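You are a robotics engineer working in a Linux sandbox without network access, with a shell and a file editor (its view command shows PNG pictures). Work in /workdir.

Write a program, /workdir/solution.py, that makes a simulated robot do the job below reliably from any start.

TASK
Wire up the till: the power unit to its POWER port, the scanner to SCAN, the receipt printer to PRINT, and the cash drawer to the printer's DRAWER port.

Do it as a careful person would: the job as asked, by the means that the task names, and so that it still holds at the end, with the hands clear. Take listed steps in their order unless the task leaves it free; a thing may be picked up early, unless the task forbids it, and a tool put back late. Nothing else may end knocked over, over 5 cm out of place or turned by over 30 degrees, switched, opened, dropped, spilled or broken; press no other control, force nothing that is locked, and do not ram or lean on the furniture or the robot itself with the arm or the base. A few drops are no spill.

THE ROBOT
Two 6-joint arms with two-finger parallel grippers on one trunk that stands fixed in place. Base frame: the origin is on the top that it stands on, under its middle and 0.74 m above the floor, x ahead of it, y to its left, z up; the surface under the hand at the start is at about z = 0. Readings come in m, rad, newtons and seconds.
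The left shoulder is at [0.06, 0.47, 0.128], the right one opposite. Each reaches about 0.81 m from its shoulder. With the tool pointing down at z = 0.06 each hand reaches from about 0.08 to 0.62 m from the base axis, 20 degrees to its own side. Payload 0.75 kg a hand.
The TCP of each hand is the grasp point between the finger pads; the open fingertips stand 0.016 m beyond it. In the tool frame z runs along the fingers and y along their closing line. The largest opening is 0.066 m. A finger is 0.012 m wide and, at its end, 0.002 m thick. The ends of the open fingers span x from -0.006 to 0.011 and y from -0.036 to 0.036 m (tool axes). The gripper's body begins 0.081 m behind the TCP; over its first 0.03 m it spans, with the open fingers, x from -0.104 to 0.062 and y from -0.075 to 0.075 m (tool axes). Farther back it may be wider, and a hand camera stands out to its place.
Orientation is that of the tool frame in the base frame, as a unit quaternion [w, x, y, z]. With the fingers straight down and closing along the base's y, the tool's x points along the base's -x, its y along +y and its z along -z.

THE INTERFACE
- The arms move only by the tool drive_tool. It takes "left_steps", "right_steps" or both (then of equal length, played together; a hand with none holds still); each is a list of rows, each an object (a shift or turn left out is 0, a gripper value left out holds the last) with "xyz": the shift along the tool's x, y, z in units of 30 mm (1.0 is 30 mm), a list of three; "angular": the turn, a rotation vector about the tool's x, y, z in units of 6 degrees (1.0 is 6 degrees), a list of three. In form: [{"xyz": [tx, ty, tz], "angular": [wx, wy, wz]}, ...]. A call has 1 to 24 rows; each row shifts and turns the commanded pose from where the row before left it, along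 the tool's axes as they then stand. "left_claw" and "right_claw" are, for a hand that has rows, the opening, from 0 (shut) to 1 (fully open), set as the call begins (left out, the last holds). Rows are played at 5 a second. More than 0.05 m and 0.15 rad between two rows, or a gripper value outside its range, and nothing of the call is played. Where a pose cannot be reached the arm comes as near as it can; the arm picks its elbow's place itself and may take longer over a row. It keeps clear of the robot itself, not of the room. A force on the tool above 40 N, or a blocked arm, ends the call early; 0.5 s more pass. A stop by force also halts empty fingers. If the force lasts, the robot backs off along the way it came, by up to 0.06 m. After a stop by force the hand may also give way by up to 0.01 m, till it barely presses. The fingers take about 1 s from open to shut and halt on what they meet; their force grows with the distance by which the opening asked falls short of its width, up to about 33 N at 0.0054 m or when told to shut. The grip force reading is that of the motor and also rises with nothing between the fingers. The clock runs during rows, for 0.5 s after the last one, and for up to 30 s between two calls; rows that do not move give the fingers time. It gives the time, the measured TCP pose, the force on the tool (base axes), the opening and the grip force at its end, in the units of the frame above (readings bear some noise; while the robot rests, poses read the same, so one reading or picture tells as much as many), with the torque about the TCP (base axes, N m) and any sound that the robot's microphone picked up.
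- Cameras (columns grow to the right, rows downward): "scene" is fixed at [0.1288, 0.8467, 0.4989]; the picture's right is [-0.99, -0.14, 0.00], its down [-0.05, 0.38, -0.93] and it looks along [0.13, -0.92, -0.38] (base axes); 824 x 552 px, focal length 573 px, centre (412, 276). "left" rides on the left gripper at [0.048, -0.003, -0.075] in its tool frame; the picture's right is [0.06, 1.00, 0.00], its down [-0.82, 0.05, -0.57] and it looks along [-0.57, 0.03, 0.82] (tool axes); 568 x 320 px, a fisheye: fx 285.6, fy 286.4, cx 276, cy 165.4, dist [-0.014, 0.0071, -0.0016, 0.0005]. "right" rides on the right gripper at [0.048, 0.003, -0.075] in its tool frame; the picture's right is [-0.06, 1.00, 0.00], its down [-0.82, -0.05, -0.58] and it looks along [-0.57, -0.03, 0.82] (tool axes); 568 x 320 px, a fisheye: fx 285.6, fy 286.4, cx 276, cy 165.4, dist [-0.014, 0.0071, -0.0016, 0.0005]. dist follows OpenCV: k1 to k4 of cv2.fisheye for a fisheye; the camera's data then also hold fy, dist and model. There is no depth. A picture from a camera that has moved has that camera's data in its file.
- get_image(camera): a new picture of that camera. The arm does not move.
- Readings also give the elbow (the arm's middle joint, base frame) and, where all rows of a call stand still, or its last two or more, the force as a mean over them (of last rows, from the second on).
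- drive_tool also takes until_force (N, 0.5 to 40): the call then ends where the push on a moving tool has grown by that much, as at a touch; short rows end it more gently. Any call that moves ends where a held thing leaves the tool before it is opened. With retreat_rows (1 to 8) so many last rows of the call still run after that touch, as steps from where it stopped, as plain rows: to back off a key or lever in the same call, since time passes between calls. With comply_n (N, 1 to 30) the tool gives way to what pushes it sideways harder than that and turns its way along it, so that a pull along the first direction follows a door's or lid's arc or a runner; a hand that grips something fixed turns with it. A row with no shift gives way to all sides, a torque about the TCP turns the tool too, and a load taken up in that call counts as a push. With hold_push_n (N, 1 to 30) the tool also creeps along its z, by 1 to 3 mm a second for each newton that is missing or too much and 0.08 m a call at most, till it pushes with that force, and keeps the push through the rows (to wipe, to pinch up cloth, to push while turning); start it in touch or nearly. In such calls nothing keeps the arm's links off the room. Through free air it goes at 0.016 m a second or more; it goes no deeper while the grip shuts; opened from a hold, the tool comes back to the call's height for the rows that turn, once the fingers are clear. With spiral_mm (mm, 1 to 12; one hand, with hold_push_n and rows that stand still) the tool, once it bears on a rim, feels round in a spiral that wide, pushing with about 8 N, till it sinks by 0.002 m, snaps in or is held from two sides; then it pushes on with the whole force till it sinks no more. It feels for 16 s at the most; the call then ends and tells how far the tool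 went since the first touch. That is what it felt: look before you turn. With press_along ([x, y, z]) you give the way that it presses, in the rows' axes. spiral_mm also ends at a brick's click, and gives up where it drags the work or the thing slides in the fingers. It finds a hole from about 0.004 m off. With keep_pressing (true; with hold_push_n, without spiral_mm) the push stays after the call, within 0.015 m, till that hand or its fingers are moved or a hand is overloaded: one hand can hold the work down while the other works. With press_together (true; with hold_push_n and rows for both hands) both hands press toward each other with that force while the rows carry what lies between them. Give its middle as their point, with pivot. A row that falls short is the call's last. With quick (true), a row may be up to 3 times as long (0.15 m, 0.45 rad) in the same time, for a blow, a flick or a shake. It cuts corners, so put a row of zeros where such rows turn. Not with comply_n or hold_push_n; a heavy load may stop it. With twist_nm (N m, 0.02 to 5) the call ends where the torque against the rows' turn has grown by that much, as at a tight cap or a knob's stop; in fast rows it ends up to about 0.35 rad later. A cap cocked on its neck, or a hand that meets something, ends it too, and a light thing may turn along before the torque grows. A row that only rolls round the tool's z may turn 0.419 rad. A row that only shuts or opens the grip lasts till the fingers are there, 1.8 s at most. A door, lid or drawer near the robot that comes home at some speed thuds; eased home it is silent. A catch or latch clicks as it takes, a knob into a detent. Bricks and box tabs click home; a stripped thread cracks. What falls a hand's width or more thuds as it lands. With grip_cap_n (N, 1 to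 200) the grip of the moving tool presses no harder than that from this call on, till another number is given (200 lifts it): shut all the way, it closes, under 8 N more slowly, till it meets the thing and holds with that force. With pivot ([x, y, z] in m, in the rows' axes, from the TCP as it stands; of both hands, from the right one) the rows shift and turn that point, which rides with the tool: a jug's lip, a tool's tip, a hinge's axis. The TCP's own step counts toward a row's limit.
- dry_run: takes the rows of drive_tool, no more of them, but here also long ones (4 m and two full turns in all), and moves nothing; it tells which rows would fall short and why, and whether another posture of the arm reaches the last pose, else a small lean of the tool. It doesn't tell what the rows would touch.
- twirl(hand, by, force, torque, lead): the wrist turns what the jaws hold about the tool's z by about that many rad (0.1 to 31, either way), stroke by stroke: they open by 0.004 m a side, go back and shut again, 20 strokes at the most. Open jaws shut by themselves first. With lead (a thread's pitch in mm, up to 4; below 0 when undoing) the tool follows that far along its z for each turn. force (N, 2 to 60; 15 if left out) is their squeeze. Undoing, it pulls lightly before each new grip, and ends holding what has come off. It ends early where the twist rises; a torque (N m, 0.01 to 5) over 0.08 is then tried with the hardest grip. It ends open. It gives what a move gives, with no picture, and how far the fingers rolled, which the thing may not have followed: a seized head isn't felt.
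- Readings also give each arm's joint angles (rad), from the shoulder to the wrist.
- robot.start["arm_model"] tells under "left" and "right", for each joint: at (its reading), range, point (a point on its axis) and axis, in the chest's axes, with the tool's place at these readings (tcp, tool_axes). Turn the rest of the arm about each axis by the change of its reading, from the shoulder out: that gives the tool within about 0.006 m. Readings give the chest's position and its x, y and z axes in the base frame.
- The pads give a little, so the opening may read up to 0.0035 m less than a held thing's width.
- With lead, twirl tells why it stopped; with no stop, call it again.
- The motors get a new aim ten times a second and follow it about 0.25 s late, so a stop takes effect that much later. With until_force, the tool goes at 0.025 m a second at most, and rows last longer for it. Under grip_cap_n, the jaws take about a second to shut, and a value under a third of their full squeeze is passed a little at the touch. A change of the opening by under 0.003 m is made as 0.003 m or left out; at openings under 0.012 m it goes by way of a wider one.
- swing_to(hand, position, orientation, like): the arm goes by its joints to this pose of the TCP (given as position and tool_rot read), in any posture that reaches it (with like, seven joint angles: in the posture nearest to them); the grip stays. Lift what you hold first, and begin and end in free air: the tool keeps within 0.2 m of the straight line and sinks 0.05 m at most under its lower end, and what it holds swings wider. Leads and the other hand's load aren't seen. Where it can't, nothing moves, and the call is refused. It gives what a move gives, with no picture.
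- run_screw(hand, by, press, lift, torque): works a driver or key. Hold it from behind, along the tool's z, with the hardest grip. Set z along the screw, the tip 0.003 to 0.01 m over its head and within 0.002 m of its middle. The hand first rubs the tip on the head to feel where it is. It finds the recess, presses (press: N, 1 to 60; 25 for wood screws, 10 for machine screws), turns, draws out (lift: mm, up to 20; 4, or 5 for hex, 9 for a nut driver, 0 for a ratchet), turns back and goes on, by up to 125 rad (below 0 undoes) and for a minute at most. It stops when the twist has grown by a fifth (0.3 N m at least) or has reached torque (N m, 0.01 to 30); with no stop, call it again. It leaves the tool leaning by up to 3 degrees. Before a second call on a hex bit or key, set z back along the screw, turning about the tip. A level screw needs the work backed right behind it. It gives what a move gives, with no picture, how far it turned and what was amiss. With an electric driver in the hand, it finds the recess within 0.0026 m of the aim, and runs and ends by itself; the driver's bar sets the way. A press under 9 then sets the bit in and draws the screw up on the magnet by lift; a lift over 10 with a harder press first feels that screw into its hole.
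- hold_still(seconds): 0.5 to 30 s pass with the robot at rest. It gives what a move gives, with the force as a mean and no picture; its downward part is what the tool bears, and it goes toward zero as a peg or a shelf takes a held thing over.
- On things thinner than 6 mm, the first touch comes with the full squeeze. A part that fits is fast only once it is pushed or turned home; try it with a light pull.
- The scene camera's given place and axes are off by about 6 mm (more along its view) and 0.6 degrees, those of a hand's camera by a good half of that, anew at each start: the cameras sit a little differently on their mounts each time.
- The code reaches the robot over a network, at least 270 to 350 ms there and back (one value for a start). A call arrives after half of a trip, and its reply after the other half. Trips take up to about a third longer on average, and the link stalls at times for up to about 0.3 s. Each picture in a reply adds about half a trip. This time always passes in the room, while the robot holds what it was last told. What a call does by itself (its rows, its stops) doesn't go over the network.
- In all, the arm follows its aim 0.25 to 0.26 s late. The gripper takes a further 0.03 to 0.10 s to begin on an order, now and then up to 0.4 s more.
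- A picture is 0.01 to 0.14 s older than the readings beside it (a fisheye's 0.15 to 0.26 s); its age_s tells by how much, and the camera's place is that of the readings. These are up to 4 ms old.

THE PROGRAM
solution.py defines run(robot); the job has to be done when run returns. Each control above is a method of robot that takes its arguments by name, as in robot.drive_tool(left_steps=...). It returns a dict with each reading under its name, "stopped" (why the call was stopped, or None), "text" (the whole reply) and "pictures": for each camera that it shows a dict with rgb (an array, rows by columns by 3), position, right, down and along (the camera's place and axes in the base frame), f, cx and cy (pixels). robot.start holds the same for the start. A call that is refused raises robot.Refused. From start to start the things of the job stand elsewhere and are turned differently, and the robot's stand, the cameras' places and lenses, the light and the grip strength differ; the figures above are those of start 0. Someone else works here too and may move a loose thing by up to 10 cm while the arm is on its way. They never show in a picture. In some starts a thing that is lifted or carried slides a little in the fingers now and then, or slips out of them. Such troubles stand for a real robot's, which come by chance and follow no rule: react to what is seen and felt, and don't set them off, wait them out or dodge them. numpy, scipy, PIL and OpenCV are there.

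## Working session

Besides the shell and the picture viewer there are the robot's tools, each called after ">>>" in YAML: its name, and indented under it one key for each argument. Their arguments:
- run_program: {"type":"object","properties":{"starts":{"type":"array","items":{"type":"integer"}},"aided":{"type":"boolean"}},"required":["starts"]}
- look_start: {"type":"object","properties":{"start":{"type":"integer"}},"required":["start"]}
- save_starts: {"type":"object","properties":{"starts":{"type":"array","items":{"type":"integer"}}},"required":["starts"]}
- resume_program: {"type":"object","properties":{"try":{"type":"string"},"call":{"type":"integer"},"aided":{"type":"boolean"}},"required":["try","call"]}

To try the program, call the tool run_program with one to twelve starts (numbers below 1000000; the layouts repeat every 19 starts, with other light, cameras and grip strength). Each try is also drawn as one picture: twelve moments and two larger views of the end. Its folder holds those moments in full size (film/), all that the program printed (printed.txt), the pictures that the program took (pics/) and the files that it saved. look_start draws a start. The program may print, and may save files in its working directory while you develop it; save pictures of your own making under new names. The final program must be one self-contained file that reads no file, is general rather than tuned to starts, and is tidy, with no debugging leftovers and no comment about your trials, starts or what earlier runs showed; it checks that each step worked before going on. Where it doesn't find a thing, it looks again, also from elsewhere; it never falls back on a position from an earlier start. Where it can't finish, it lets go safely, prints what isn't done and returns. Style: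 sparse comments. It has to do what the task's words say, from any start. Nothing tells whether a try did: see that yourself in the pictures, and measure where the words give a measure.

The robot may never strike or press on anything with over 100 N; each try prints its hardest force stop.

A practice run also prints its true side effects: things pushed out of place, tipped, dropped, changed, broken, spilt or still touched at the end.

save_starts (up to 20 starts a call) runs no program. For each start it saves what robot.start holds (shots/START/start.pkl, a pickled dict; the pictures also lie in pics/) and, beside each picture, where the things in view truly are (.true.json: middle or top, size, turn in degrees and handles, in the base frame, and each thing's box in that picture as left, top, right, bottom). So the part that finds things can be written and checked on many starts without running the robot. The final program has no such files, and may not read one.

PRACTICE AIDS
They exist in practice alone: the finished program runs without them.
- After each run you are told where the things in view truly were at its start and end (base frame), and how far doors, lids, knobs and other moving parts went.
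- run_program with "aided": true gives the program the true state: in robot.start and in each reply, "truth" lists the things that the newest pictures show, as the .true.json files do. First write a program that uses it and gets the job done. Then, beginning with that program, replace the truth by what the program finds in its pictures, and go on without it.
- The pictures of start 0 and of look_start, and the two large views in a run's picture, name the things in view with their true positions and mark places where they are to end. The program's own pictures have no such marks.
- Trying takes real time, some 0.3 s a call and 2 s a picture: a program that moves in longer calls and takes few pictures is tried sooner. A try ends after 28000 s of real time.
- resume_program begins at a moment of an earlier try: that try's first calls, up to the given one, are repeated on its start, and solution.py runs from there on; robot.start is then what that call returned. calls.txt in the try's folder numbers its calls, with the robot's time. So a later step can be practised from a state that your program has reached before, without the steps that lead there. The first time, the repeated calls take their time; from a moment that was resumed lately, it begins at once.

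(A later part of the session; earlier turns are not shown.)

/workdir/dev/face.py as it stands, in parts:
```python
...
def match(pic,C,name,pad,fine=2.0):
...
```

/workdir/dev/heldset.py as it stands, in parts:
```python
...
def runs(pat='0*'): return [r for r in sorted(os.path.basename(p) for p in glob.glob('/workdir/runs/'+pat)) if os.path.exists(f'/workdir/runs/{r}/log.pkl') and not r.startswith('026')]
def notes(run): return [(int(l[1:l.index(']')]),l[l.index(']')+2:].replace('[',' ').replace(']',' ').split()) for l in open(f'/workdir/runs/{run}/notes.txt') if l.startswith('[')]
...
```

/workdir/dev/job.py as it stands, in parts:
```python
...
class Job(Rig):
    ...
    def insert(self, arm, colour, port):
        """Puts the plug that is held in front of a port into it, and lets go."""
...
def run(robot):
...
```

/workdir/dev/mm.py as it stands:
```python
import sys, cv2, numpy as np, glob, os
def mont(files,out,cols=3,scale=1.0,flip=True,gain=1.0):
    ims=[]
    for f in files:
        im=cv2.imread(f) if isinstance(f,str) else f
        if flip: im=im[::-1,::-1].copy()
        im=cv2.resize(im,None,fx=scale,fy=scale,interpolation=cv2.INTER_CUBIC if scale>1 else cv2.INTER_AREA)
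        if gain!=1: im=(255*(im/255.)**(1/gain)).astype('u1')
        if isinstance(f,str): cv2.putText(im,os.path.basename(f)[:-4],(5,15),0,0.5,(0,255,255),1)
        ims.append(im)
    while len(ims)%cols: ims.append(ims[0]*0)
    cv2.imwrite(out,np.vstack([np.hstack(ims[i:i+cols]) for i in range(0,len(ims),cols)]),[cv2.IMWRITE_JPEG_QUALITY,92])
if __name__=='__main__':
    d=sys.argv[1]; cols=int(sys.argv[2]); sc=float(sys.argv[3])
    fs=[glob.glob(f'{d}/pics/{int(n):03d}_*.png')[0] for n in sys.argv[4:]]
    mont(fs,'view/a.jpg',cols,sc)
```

View /workdir/runs/034_start132/film.png

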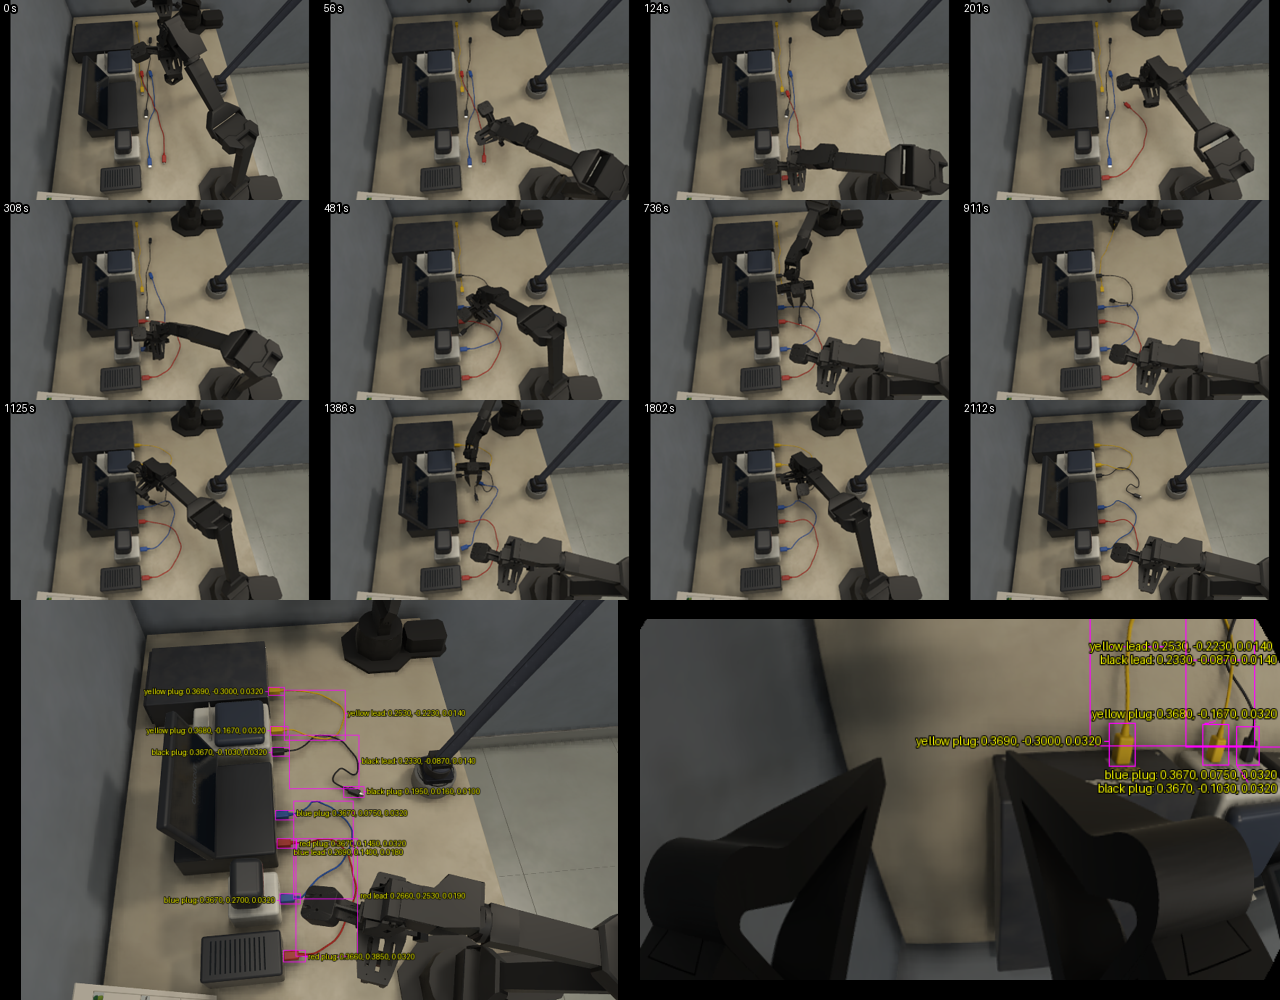

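```bash
cd /workdir/runs/034_start132; ls; ls pics | wc -l; ls pics | head -8; cat pics/$(ls pics | grep json | sed -n 20p) | head -c 900; echo; head -5 calls.txt; grep -c . calls.txt; cat ../../dev/mv.py; cat ../../dev/replay.py
```

```text
calls.txt
film
film.png
pics
printed.txt
solution.py
540
000_left.json
000_left.png
000_right.json
000_right.png
000_scene.json
000_scene.png
004_right.json
004_right.png
{"position": [0.2846, 0.261, 0.1678], "right": [-0.9952, 0.0982, -0.0031], "down": [0.0784, 0.8127, 0.5773], "along": [0.0593, 0.5742, -0.8165], "f": 285.6, "cx": 276.0, "cy": 165.4, "fy": 286.4, "dist": [-0.014, 0.0071, -0.0016, 0.0005], "model": "fisheye", "age_s": 0.229}
1 2.9 s drive_tool
2 5.6 s drive_tool
3 6.0 s get_image
4 9.6 s drive_tool
5 10.0 s get_image
1071
"""mv.py cols scale run:call ..."""
import sys,glob,pickle,cv2,numpy as np; sys.path.insert(0,'/workdir/dev')
from mm import mont
ims=[]; last=None
for a in sys.argv[3:]:
    r,cs=a.split(':'); r=r if '_' in r else r.replace('.','_start')
    L=pickle.load(open(f'/workdir/runs/{r}/log.pkl','rb'))
    for i in map(int,cs.split(',')):
        while L['calls'][i-1][0]!='get_image': i-=1
        for nm,p in L['calls'][i-1][2]['pictures'].items():
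            im=p['rgb'][::-1,::-1,::-1].copy(); cv2.putText(im,f'{r} {i} {nm[0]}',(5,20),0,.7,(0,255,255),2); ims.append(im)
mont(ims,'/workdir/view/a.jpg',int(sys.argv[1]),float(sys.argv[2]),flip=False)
"""Replays a log against the current source as long as the calls agree in kind."""
import sys,pickle,numpy as np,time
np.set_printoptions(suppress=True,precision=1,linewidth=200)
class End(BaseException): pass
class Replay:
    class Refused(Exception): pass
    def __init__(s,run,upto=10**9):
        s.L=pickle.load(open(f'/workdir/runs/{run}/log.pkl','rb')); s.start=s.L['start']; s.i=0; s.upto=min(upto,len(s.L['calls']))
    def __getattr__(s,n):
        def g(**k):
            if s.i>=s.upto or s.L['calls'][s.i][0]!=n: raise End(f'{s.i} {n}')
            s.i+=1; return s.L['calls'][s.i-1][2]
        return g
def load(note=lambda *a:None):
    import glob
    src=''.join(open(f).read() for f in sorted(glob.glob('/workdir/src/?_*.py')))
    open('/workdir/dev/job.py','w').write(src)
    import job; job.note=note; return job
```

```bash
cd /workdir/dev; cat > fv.py <<'E'
"""fv.py cols scale run from to [step]: pictures of a run of the final build"""
import sys,glob,cv2,os,re; sys.path.insert(0,'/workdir/dev')
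from mm import mont
r=sys.argv[3].replace('.','_start'); fs=sorted(glob.glob(f'/workdir/runs/{r}/pics/*.png'),key=lambda f:int(os.path.basename(f).split('_')[0]))
num=lambda f:int(os.path.basename(f).split('_')[0])
if ',' in sys.argv[4]: sel=[f for f in fs if num(f) in map(int,sys.argv[4].strip(',').split(','))]
else: sel=[f for f in fs if int(sys.argv[4])<=num(f)<=int(sys.argv[5])][::int(sys.argv[6]) if len(sys.argv)>6 else 1]
ims=[]
for f in sel:
    im=cv2.imread(f)[::-1,::-1].copy(); im=(255*(im/255)**.75).astype('u1'); cv2.putText(im,os.path.basename(f)[:-4],(5,24),0,.9,(0,255,255),2); ims.append(im)
mont(ims,'/workdir/view/a.jpg',int(sys.argv[1]),float(sys.argv[2]),flip=False); print(len(ims))
E
awk '$2>380 && $2<900 && $4=="get_image"{printf "%s(%d) ",$1,$2}' ../runs/034_start132/calls.txt; python3 fv.py 5 0.55 034.132 215 345
```

```text
212(386) 214(392) 216(395) 219(400) 225(410) 230(421) 232(424) 234(426) 247(450) 251(461) 253(465) 255(468) 270(499) 272(502) 274(506) 277(512) 283(521) 288(530) 290(533) 292(537) 295(542) 301(552) 306(560) 311(574) 313(579) 331(619) 333(624) 335(628) 338(633) 344(643) 349(653) 351(656) 354(665) 357(673) 360(683) 362(687) 365(692) 371(701) 378(718) 381(729) 383(732) 386(737) 393(748) 400(765) 402(771) 404(774) 420(810) 423(820) 425(823) 428(830) 430(833) 432(838) 434(841) 437(848) 439(852) 441(856) 443(859) 445(864) 448(871) 451(878) 453(884) 456(888) 29
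```

View /workdir/view/a.jpg

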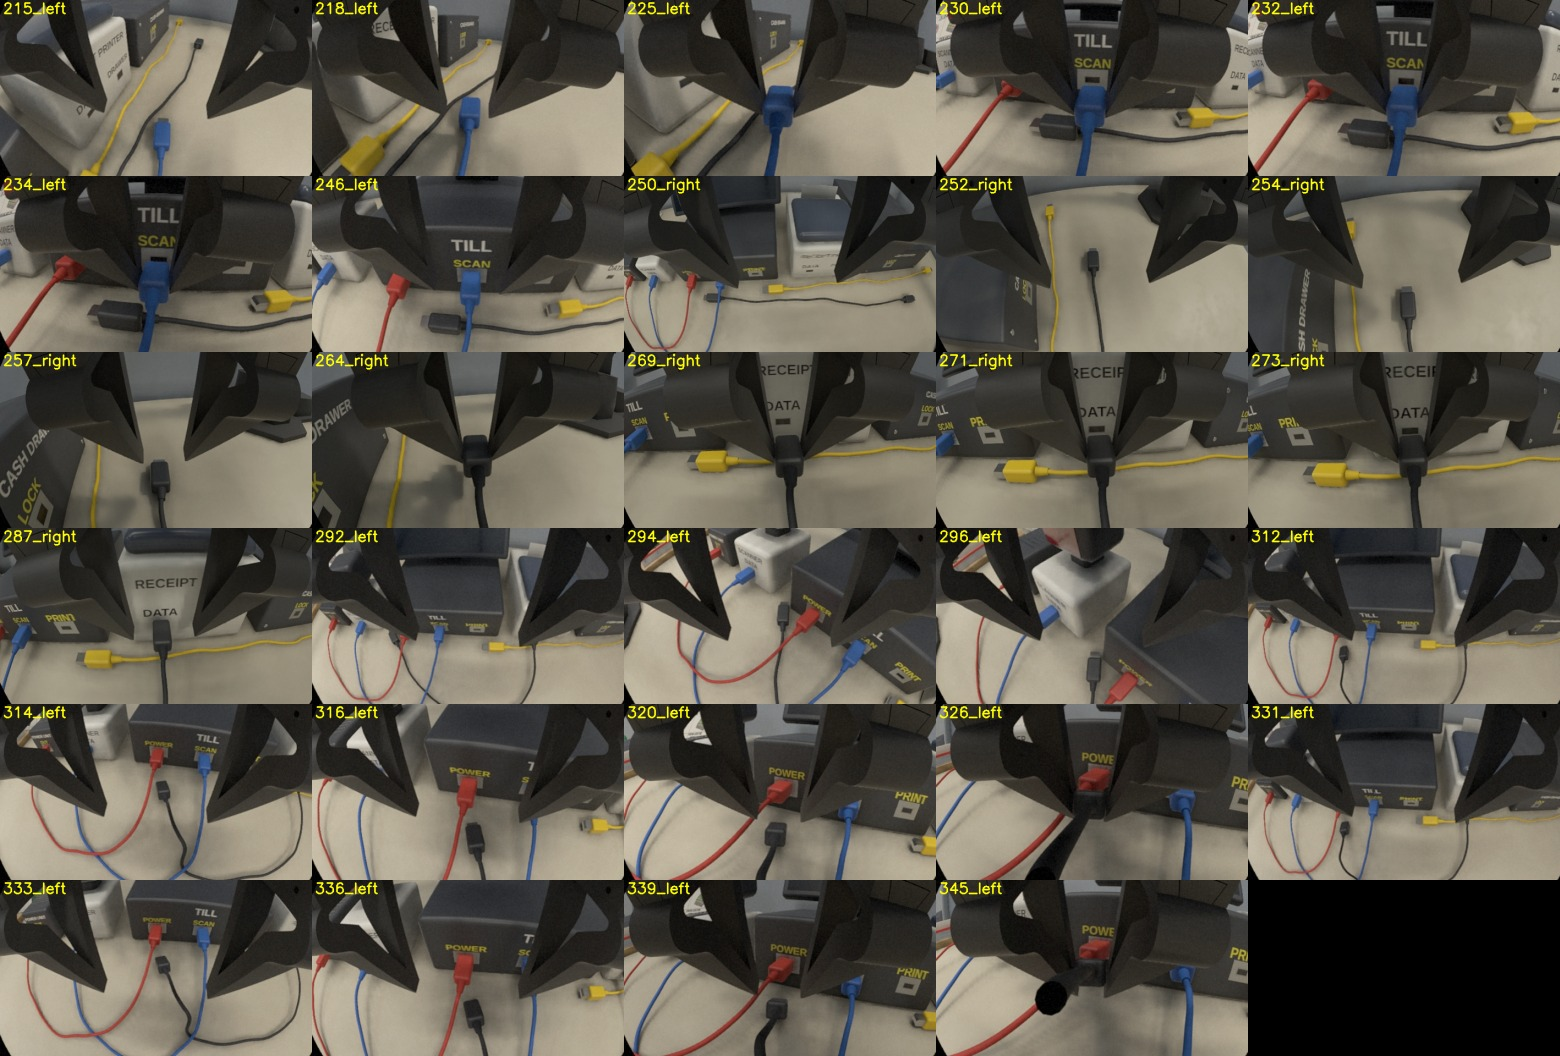

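```bash
cd /workdir/dev; python3 fv.py 6 0.46 034.132 346 480
```

```text
28
```

View /workdir/view/a.jpg

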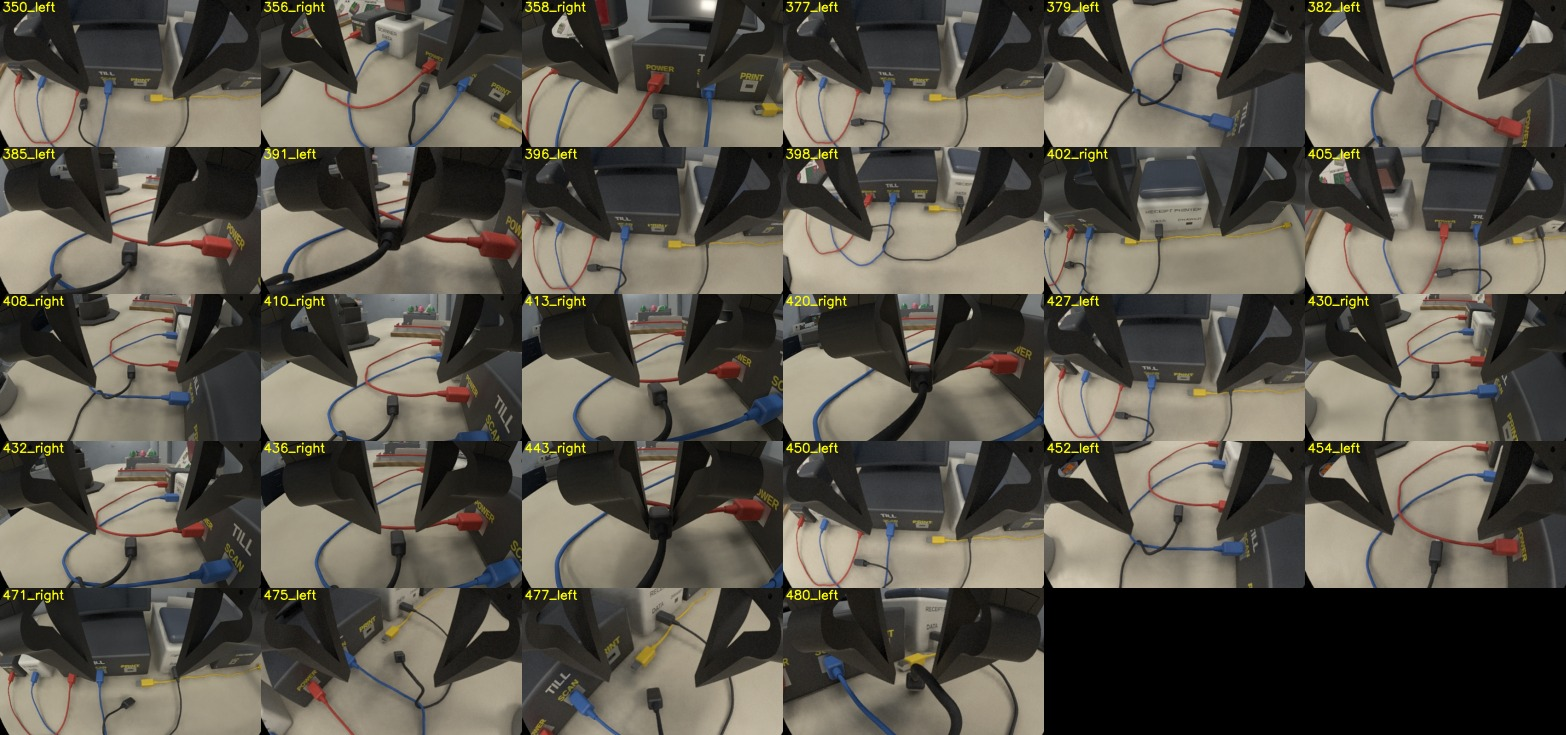

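```bash
cd /workdir/runs; for f in 032_*/notes.txt 033_*/notes.txt; do echo -n "${f%%/*}: "; awk '/ grasp /{printf "%s%s:%s ", ($4=="OUT"||$4=="POWER")?"":"", $4, substr($1,2,length($1)-2)} / snag /{printf "s%s ", $3*100} / pull /{printf "PULL "} /TROUBLE/{printf "! "}' $f | sed 's/OUT:[0-9]* //; s/POWER:[0-9]* //' | cut -c1-260; echo; done
```

```text
032_start103: SCANNER:110 SCAN:144 PRINT:182 PRINTER:225 LOCK:262 DRAWER:298 

032_start105: SCANNER:122 SCAN:160 PRINTER:207 ! PRINT:290 LOCK:325 DRAWER:360 

032_start108: ! OUT:92 PULL OUT:110 SCANNER:146 SCAN:181 PRINTER:219 PRINT:259 ! PRINT:281 LOCK:316 DRAWER:352 ! DRAWER:370 

032_start109: SCANNER:111 SCAN:147 PRINT:195 PRINTER:242 LOCK:281 DRAWER:318 

032_start111: ! POWER:93 PULL POWER:112 ! POWER:130 SCANNER:167 SCAN:202 PRINTER:248 PRINT:287 LOCK:323 DRAWER:359 

032_start114: SCANNER:111 SCAN:146 PRINT:185 PRINTER:242 LOCK:278 DRAWER:313 PULL DRAWER:331 

032_start118: SCANNER:113 SCAN:149 PRINTER:195 ! PRINT:227 PRINTER:274 LOCK:312 DRAWER:349 

032_start119: SCANNER:110 SCAN:148 PRINTER:189 PRINT:228 LOCK:274 DRAWER:313 

032_start120: SCANNER:117 SCAN:155 PRINTER:201 PRINT:241 LOCK:292 DRAWER:331 ! DRAWER:349 ! DRAWER:368 PULL DRAWER:386 

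032_start121: PULL POWER:92 SCANNER:127 SCAN:162 PRINT:201 PRINTER:237 LOCK:272 DRAWER:307 ! DRAWER:322 ! DRAWER:341 PULL DRAWER:360 

032_start125: SCANNER:112 SCAN:149 PRINTER:187 PRINT:226 LOCK:266 DRAWER:301 PULL DRAWER:320 

032_start155: ! OUT:74 SCANNER:157 ! SCANNER:182 ! SCAN:209 SCANNER:301 PULL ! SCANNER:435 PULL SCANNER:537 PRINT:626 ! ! ! PRINTER:825 ! ! ! PRINTER:974 PULL PRINTER:1028 LOCK:1069 DRAWER:1105 ! DRAWER:1124 ! DRAWER:1143 PULL DRAWER:1162 ! DRAWER:1180 ! 

033_start122: SCANNER:110 SCAN:148 PRINT:187 PRINTER:230 LOCK:267 DRAWER:302 

033_start123: SCANNER:117 SCAN:153 PRINTER:190 PRINT:229 s3 PULL PRINT:251 ! PRINT:273 ! PRINT:294 s0 PULL PRINT:315 s3 PULL PRINT:340 LOCK:386 ! DRAWER:406 s3 PULL LOCK:430 DRAWER:466 

033_start124: SCANNER:113 SCAN:153 PRINTER:199 PRINT:250 LOCK:285 DRAWER:320 

033_start126: s0 PULL POWER:98 SCANNER:140 SCAN:178 PRINTER:221 PRINT:261 LOCK:304 ! LOCK:327 s0 PULL ! LOCK:344 s0 PULL LOCK:362 DRAWER:398 s0 PULL DRAWER:416 

033_start127: SCANNER:112 SCAN:148 PRINT:188 PRINTER:226 LOCK:262 DRAWER:299 

033_start128: s0 PULL POWER:92 SCAN:129 SCANNER:226 s0 PULL SCANNER:264 PRINT:314 PRINTER:361 ! PRINTER:389 s0 PULL PRINTER:409 LOCK:447 DRAWER:484 

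033_start129: SCANNER:113 SCAN:148 PRINTER:184 PRINT:223 ! PRINT:244 LOCK:279 DRAWER:316 s3 PULL DRAWER:337 

033_start130: SCANNER:114 SCAN:152 PRINTER:190 PRINT:230 LOCK:267 DRAWER:302 

033_start174: s0 PULL OUT:91 SCANNER:170 SCAN:212 PRINT:260 ! PRINT:288 PRINTER:335 s0 PULL PRINTER:361 LOCK:400 DRAWER:437 s3 PULL DRAWER:456 

033_start193: s0 PULL OUT:94 SCANNER:175 ! SCAN:199 SCANNER:264 s0 PULL SCANNER:314 PRINT:362 PRINTER:410 s0 PULL PRINTER:448 LOCK:488 DRAWER:524 s3 PULL DRAWER:543 

033_start212: s0 PULL OUT:72 ! OUT:102 ! OUT:135 ! OUT:162 s0 PULL OUT:190 ! OUT:213 ! OUT:270 ! OUT:296 ! OUT:320 s0 PULL OUT:347 SCANNER:391 SCAN:435 PRINT:481 PRINTER:533 s0 PULL PRINTER:557 LOCK:595 DRAWER:631 s3 PULL DRAWER:650 

033_start231: s0 PULL OUT:92 SCANNER:173 ! SCANNER:198 s0 PULL SCANNER:225 SCAN:270 PRINT:324 PRINTER:379 s0 PULL PRINTER:405 LOCK:444 DRAWER:482 s3 PULL DRAWER:501 
```

```bash
cd /workdir/dev; cat > ov.py <<'E'
"""overview pictures at the first search of a colour's ends: ov.py colour nth runs..."""
import sys,re,subprocess
col,n=sys.argv[1],int(sys.argv[2]); ports={'blue':('SCANNER','SCAN'),'black':('PRINT','PRINTER'),'yellow':('LOCK','DRAWER')}[col]
args=[]
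for r in sys.argv[3:]:
    L=[l for l in open(f'/workdir/runs/{r}/notes.txt') if ' options ' in l and any(f"'{p}'" in l for p in ports)]
    args.append(r+':'+re.match(r'\[(\d+)',L[min(n,len(L)-1)])[1])
subprocess.run(['python3','mv.py','4','0.68']+args)
E
python3 ov.py black 0 $(cd ../runs; ls -d 032_* 033_* | grep -v 155 | head -20)
```

```text
(no output)
```

View /workdir/view/a.jpg

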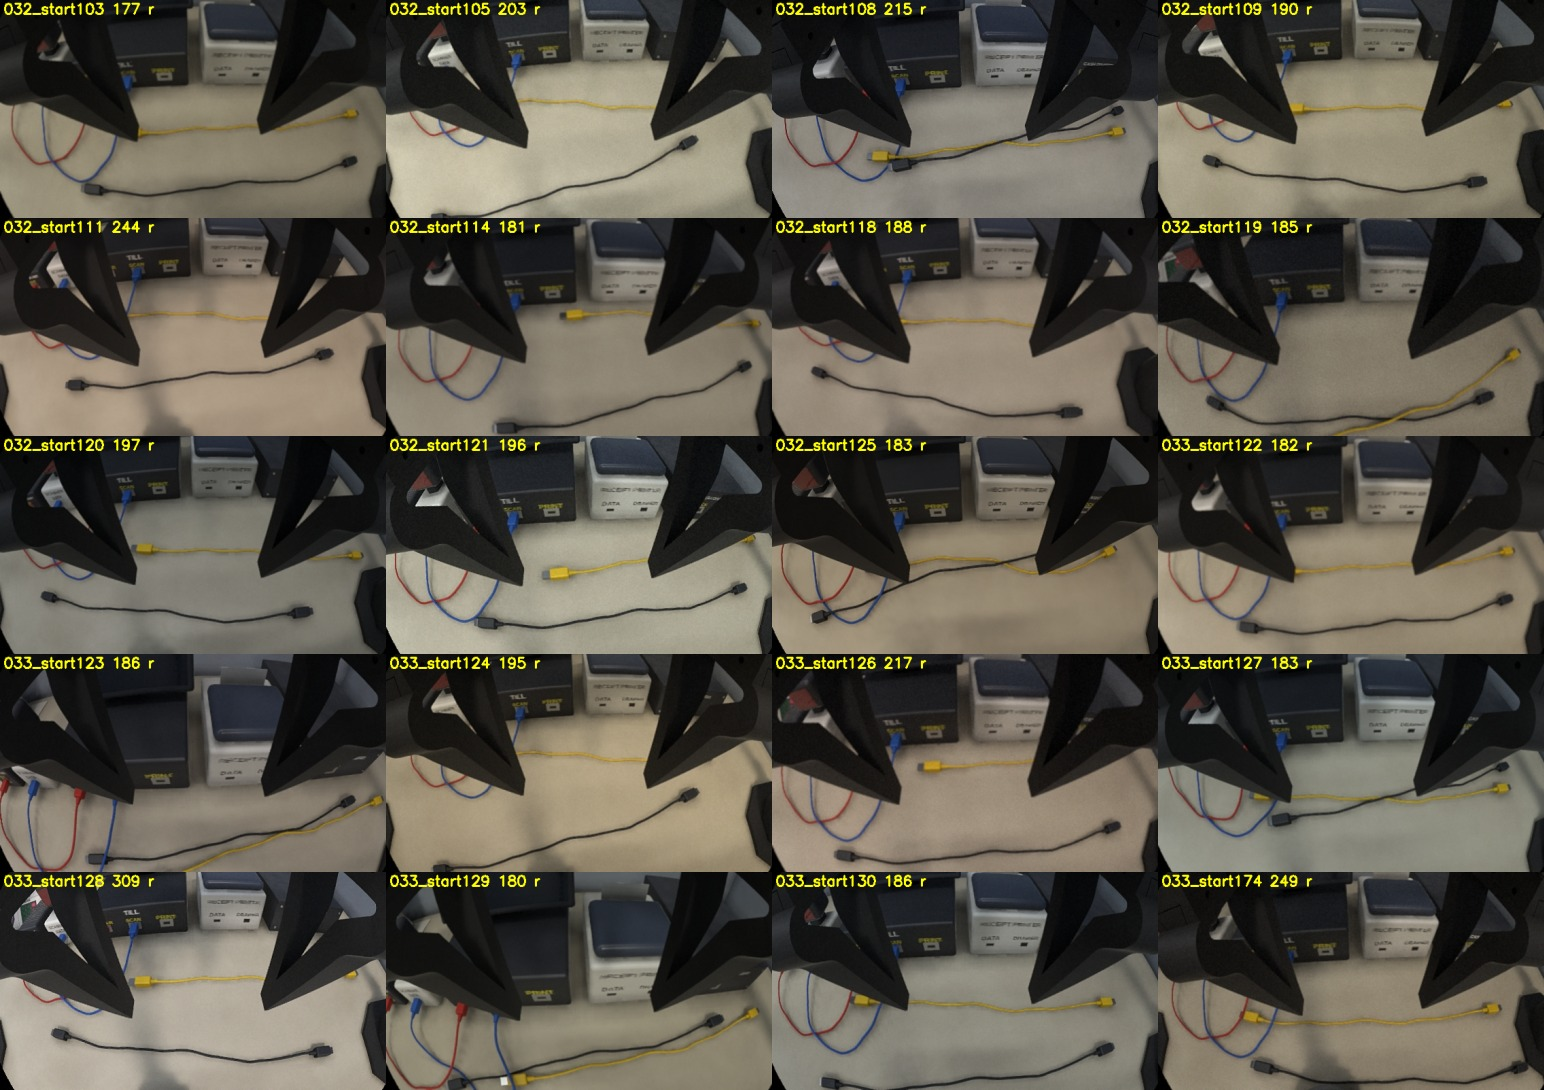

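```bash
cd /workdir/dev; python3 ov.py yellow 1 $(cd ../runs; ls -d 032_* 033_* | grep -v 155 | head -20)
```

```text
(no output)
```

View /workdir/view/a.jpg

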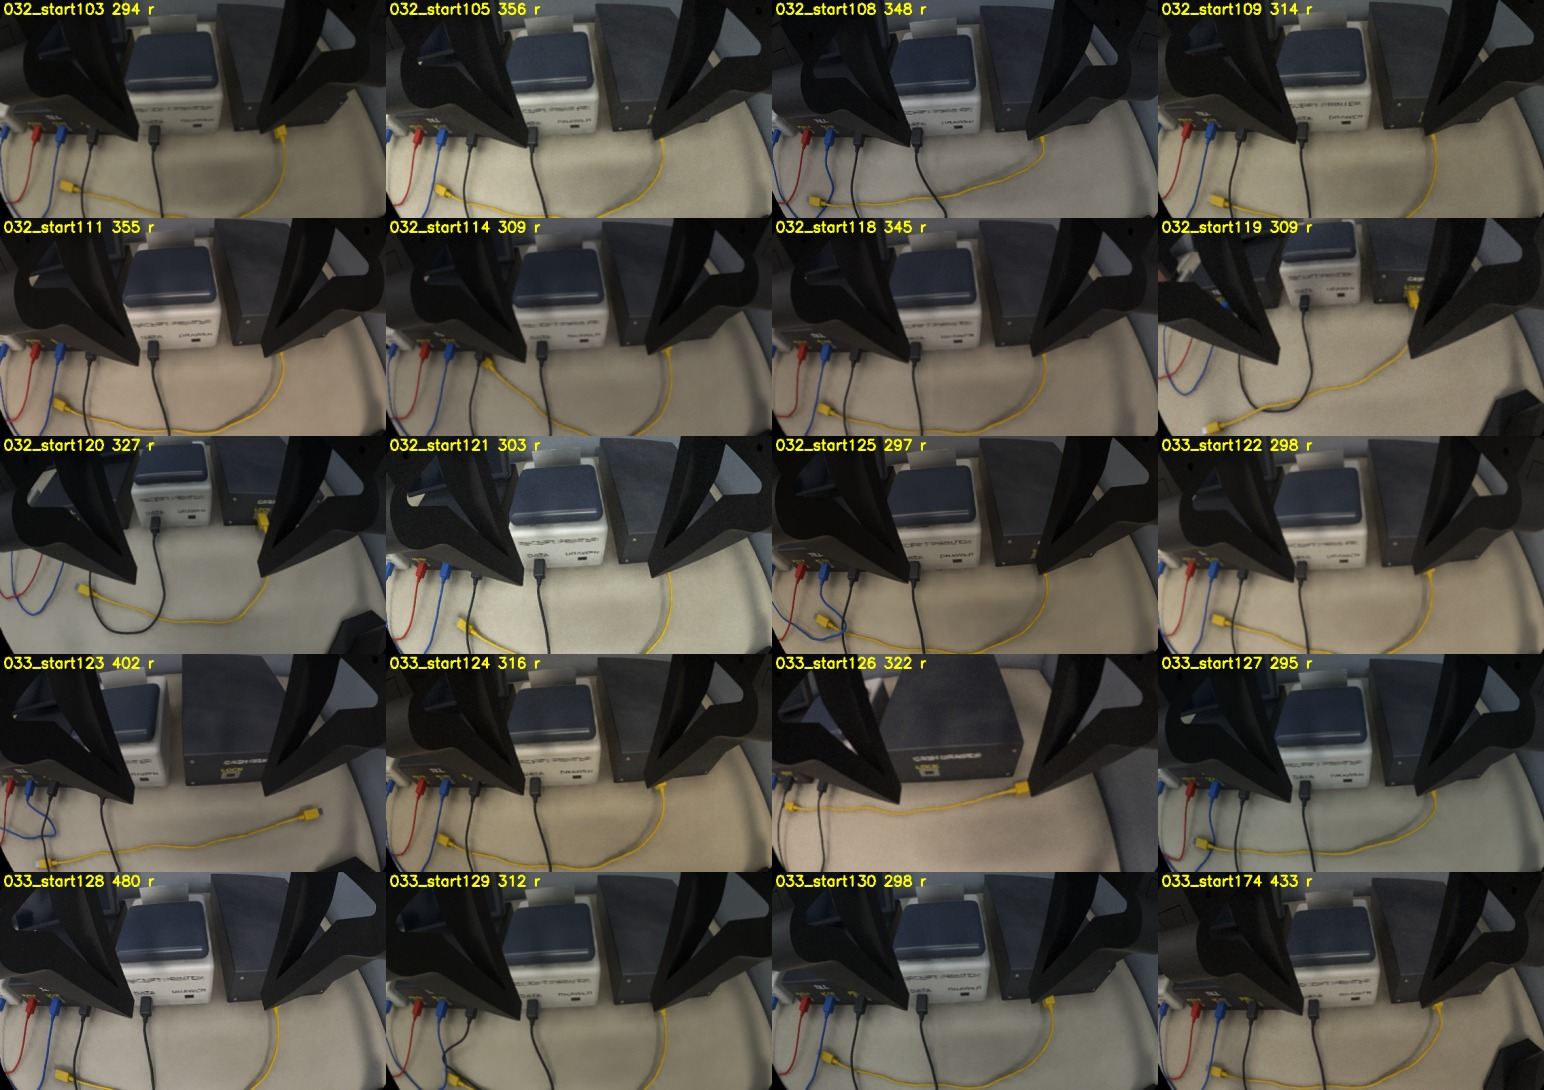

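```bash
cd /workdir/dev; python3 fv.py 6 0.46 034.134 225 420 1
```

```text
43
```

View /workdir/view/a.jpg

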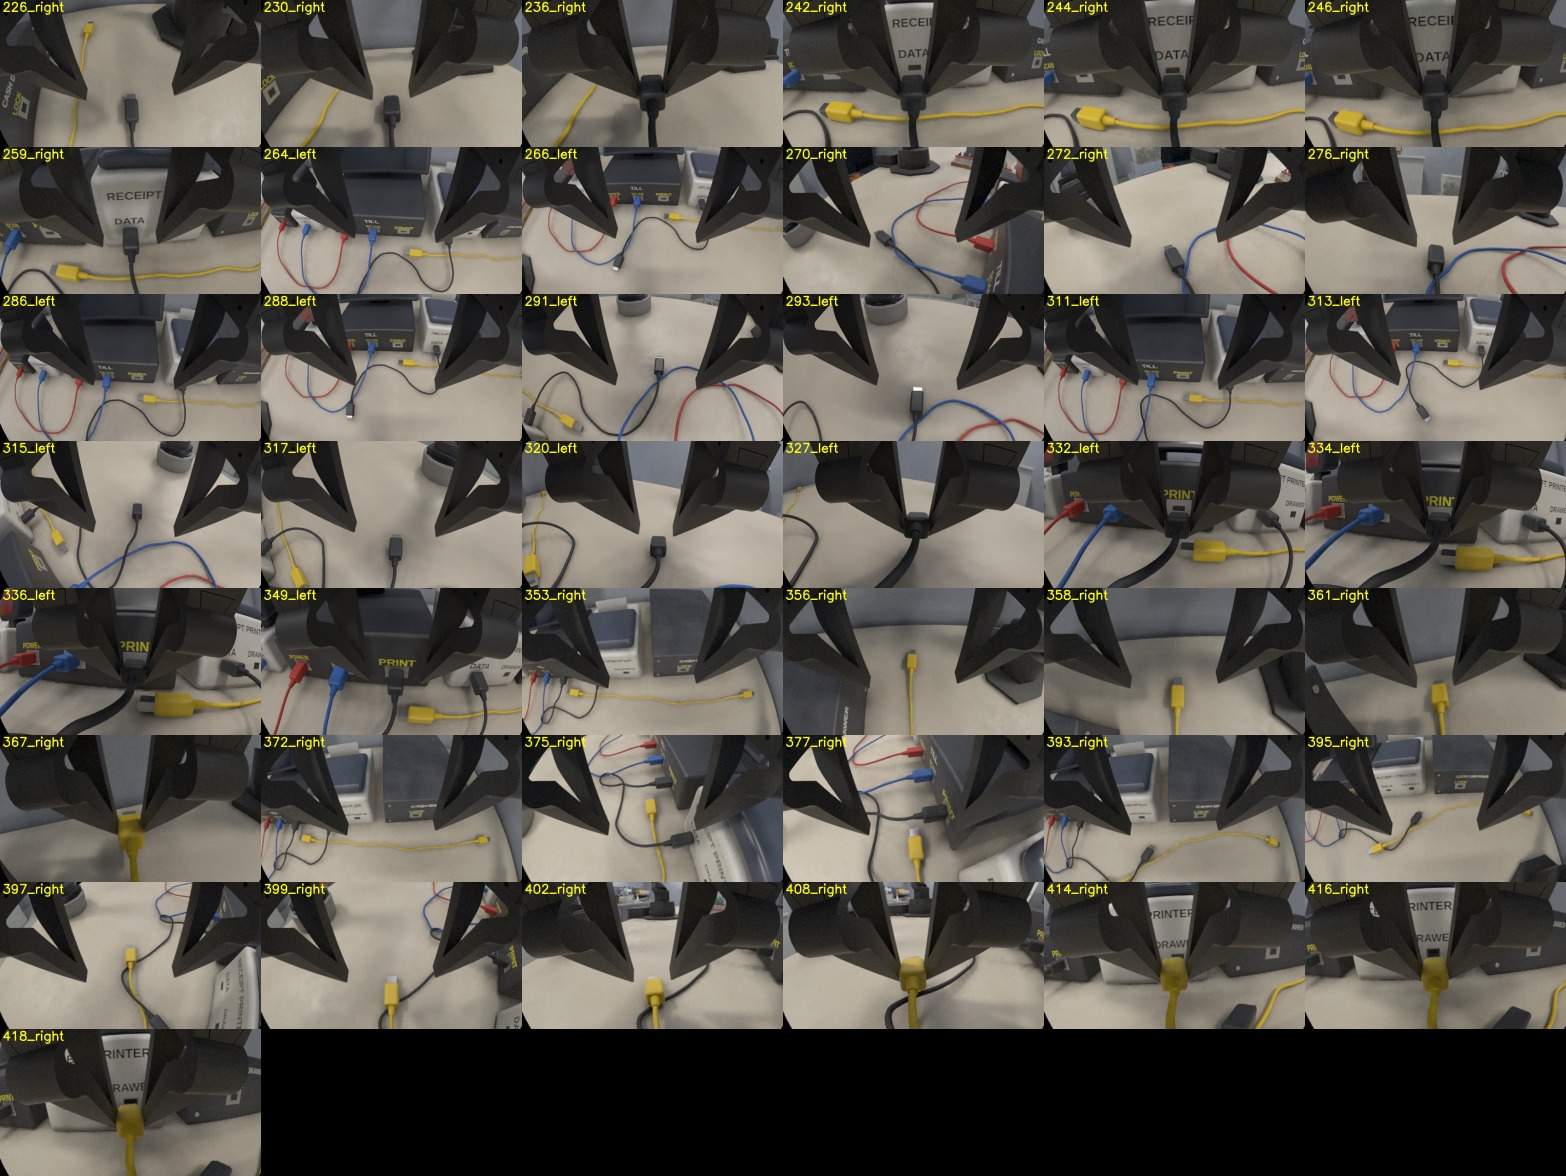

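```bash
cd /workdir/dev; python3 fv.py 7 0.4 034.132 800 1071 1
```

```text
62
```

View /workdir/view/a.jpg

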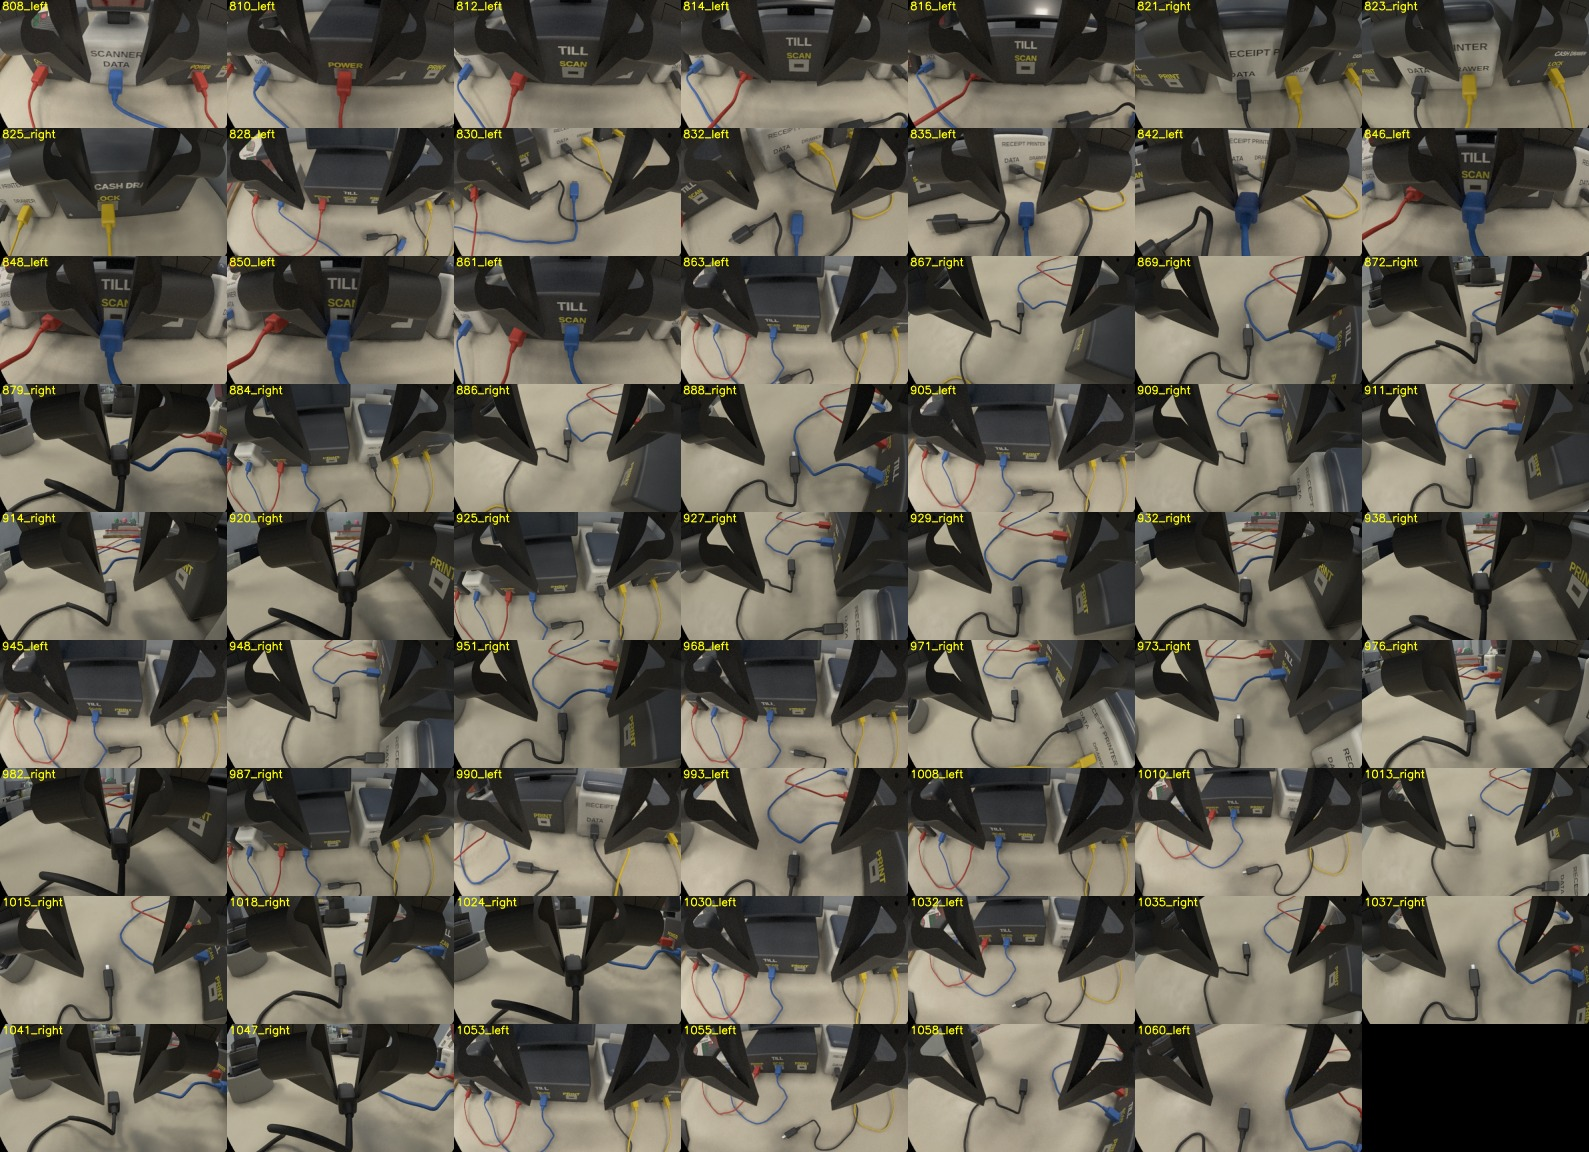

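```bash
cd /workdir/runs; for f in 03[1-3]_*/notes.txt; do awk -v f=${f%%/*} '/ grasp /{g=$3" "$4} / pinch /{p=$4} / pull /{w=1; printf "%s %s %s len %s ", f,$1,g,p} w&&/ gap /{printf "gap %s ",$3} w&&/pulling/{gsub(/[][]/," "); printf "| %s %d ",$3,sqrt($4*$4+$5*$5+$6*$6)} w&&/options|TROUBLE/{w=0; print ""}' $f; done; cd ../dev; python3 fv.py 2 1.3 034.134 375,377,393,395
```

```text
031_start102 [78] red POWER len 0.04 gap 0.0022 | 0.0022 3 | 0.0022 3 | 0.0022 6 | 0.0022 1 
031_start102 [338] yellow DRAWER len 0.05 gap 0.0018 | 0.0018 2 | 0.0018 3 | 0.0018 5 | 0.0018 5 
031_start106 [309] yellow DRAWER len 0.08 gap 0.0026 | 0.0023 5 | 0.0023 3 | 0.0023 6 | 0.0023 2 
031_start107 [81] red POWER len 0.04 gap 0.0023 | 0.0023 3 | 0.0023 6 | 0.0023 5 | 0.0023 4 
031_start107 [343] yellow LOCK len 0.08 gap 0.003 | 0.003 2 | 0.0029 2 | 0.0029 4 | 0.0029 1 
031_start110 [386] yellow DRAWER len 0.05 gap 0.0023 | 0.0023 6 | 0.0023 3 | 0.0023 6 | 0.0023 1 
031_start136 [334] blue SCANNER len 0.12 gap 0.0025 | 0.0025 3 | 0.0025 3 | 0.0025 3 | 0.0025 4 
031_start94 [360] yellow DRAWER len 0.09 gap 0.003 | 0.003 1 | 0.003 3 | 0.003 6 | 0.003 3 
031_start95 [300] yellow DRAWER len 0.08 gap 0.0027 | 0.0027 2 | 0.0027 2 | 0.0027 5 | 0.0027 1 
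031_start96 [308] yellow DRAWER len 0.08 gap 0.0028 | 0.0028 2 | 0.0028 2 | 0.0028 7 | 0.0028 2 
031_start96 [456] yellow DRAWER len 0.05 gap 0 | 0 2 | 0 3 | 0 2 | 0 2 
031_start96 [492] yellow DRAWER len 0.04 gap 0 | 0 3 | 0 3 | 0 6 | 0 1 
031_start97 [316] black PRINTER len 0.09 gap 0.003 | 0.0026 2 | 0.0026 3 | 0.0026 1 | 0.0026 1 
031_start97 [390] black PRINTER len 0.05 gap 0.0022 | 0.0019 2 | 0.0019 3 | 0.0019 2 | 0.0019 3 
032_start108 [94] red OUT len 0.07 gap 0.0019 | 0.0019 2 | 0.0019 3 | 0.0019 1 | 0.0019 2 
032_start111 [96] red POWER len 0.08 gap 0.0027 | 0.0024 3 | 0.0024 4 | 0.0024 6 | 0.0024 3 
032_start114 [315] yellow DRAWER len 0.09 gap 0.0028 | 0.0028 2 | 0.0028 3 | 0.0028 5 | 0.0028 2 
032_start120 [370] yellow DRAWER len 0.07 gap 0.0024 | 0.0024 2 | 0.0024 4 | 0.0024 6 | 0.0024 2 
032_start121 [76] red POWER len 0.04 gap 0.002 | 0.0017 4 | 0.0017 2 | 0.0017 5 | 0.0017 3 
032_start121 [343] yellow DRAWER len 0.04 gap 0.002 | 0.002 3 | 0.002 7 | 0.002 5 | 0.002 9 
032_start125 [303] yellow DRAWER len 0.08 gap 0.0026 | 0.0026 2 | 0.0026 3 | 0.0026 7 | 0.0026 2 
032_start155 [369] blue SCANNER len 0.04 
032_start155 [516] blue SCANNER len 0.12 gap 0.0031 | 0.0029 4 | 0.0027 3 | 0.0027 3 | 0.0027 4 
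032_start155 [981] black PRINTER len 0.04 gap 0.0019 | 0.0017 3 | 0.0017 3 | 0.0017 3 | 0.0017 4 
032_start155 [1145] yellow DRAWER len 0.04 gap 0.0024 | 0.0022 3 | 0.0022 7 | 0.0022 7 | 0.0022 6 
033_start123 [231] black PRINT len 0.04 gap 0.0023 | 0.0023 5 | 0.0023 3 | 0.0023 8 | 0.0023 17 
033_start123 [298] black PRINT len 0.15 gap 0.0023 | 0.0023 7 | 0.0023 3 | 0.0023 11 | 0.0023 9 
033_start123 [318] black PRINT len 0.1 gap 0.002 | 0.002 7 | 0.002 2 | 0.002 10 | 0.002 8 
033_start123 [408] yellow DRAWER len 0.04 gap 0.002 | 0.002 2 | 0.002 4 | 0.002 6 | 0.002 1 
033_start126 [81] red POWER len 0.05 gap 0.0024 | 0.002 3 | 0.002 5 | 0.002 6 | 0.002 6 
033_start126 [330] yellow LOCK len 0.09 gap 0.002 
033_start126 [346] yellow LOCK len 0.04 gap 0.0027 | 0.0027 3 | 0.0027 3 | 0.0027 3 | 0.0027 2 
033_start126 [400] yellow DRAWER len 0.08 gap 0.0027 | 0.0027 3 | 0.0027 3 | 0.0027 5 | 0.0027 1 
033_start128 [74] red POWER len 0.04 gap 0.0033 | 0.0031 2 | 0.0031 6 | 0.0031 5 | 0.0031 4 
033_start128 [242] blue SCANNER len 0.06 gap 0.0026 | 0.0024 1 | 0.0024 3 | 0.0024 4 | 0.0024 3 
033_start128 [391] black PRINTER len 0.05 gap 0.002 | 0.0018 2 | 0.0018 2 | 0.0018 3 | 0.0018 3 
033_start129 [318] yellow DRAWER len 0.05 gap 0.0043 | 0.004 4 | 0.004 3 | 0.0043 7 | 0.0045 8 
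033_start174 [49] red OUT len 0.08 gap 0.0029 | 0.0025 2 | 0.0025 3 | 0.0025 4 | 0.0025 3 
033_start174 [339] black PRINTER len 0.06 gap 0.0018 | 0.0018 3 | 0.0018 3 | 0.0018 4 | 0.0018 2 
033_start174 [439] yellow DRAWER len 0.08 gap 0.0029 | 0.0029 2 | 0.0029 3 | 0.0029 6 | 0.0029 2 
033_start193 [51] red OUT len 0.08 gap 0.0029 | 0.0029 1 | 0.0026 2 | 0.0026 5 | 0.0026 5 
033_start193 [293] blue SCANNER len 0.05 gap 0.0023 | 0.002 3 | 0.002 4 | 0.002 3 | 0.002 3 
033_start193 [414] black PRINTER len 0.04 gap 0.002 | 0.002 3 | 0.002 3 | 0.002 3 | 0.002 4 
033_start193 [526] yellow DRAWER len 0.06 gap 0.002 | 0.002 3 | 0.002 4 | 0.002 6 | 0.002 2 
033_start212 [49] red OUT len 0.05 gap 0.0029 | 0.0027 2 | 0.0026 5 | 0.0026 5 | 0.0026 5 
033_start212 [171] red OUT len 0.05 gap 0.0009 | 0.0008 3 | 0.0008 2 | 0.0008 3 | 0.0008 4 
033_start212 [325] red OUT len 0.04 gap 0.0016 | 0.0012 3 | 0.0012 3 | 0.0012 1 | 0.0012 2 
033_start212 [537] black PRINTER len 0.04 gap 0.002 | 0.002 3 | 0.002 3 | 0.002 3 | 0.002 3 
033_start212 [633] yellow DRAWER len 0.06 gap 0.0021 | 0.002 3 | 0.002 3 | 0.002 8 | 0.002 2 
033_start231 [49] red OUT len 0.09 gap 0.0028 | 0.0028 1 | 0.0028 2 | 0.0028 4 | 0.0028 4 
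033_start231 [202] blue SCANNER len 0.04 gap 0.0022 | 0.0019 3 | 0.0019 4 | 0.0019 3 | 0.0019 2 
033_start231 [383] black PRINTER len 0.04 gap 0.0019 | 0.0015 4 | 0.0015 2 | 0.0015 3 | 0.0015 2 
033_start231 [484] yellow DRAWER len 0.05 gap 0.0019 | 0.0019 3 | 0.0019 2 | 0.0019 7 | 0.0019 2 
4
```

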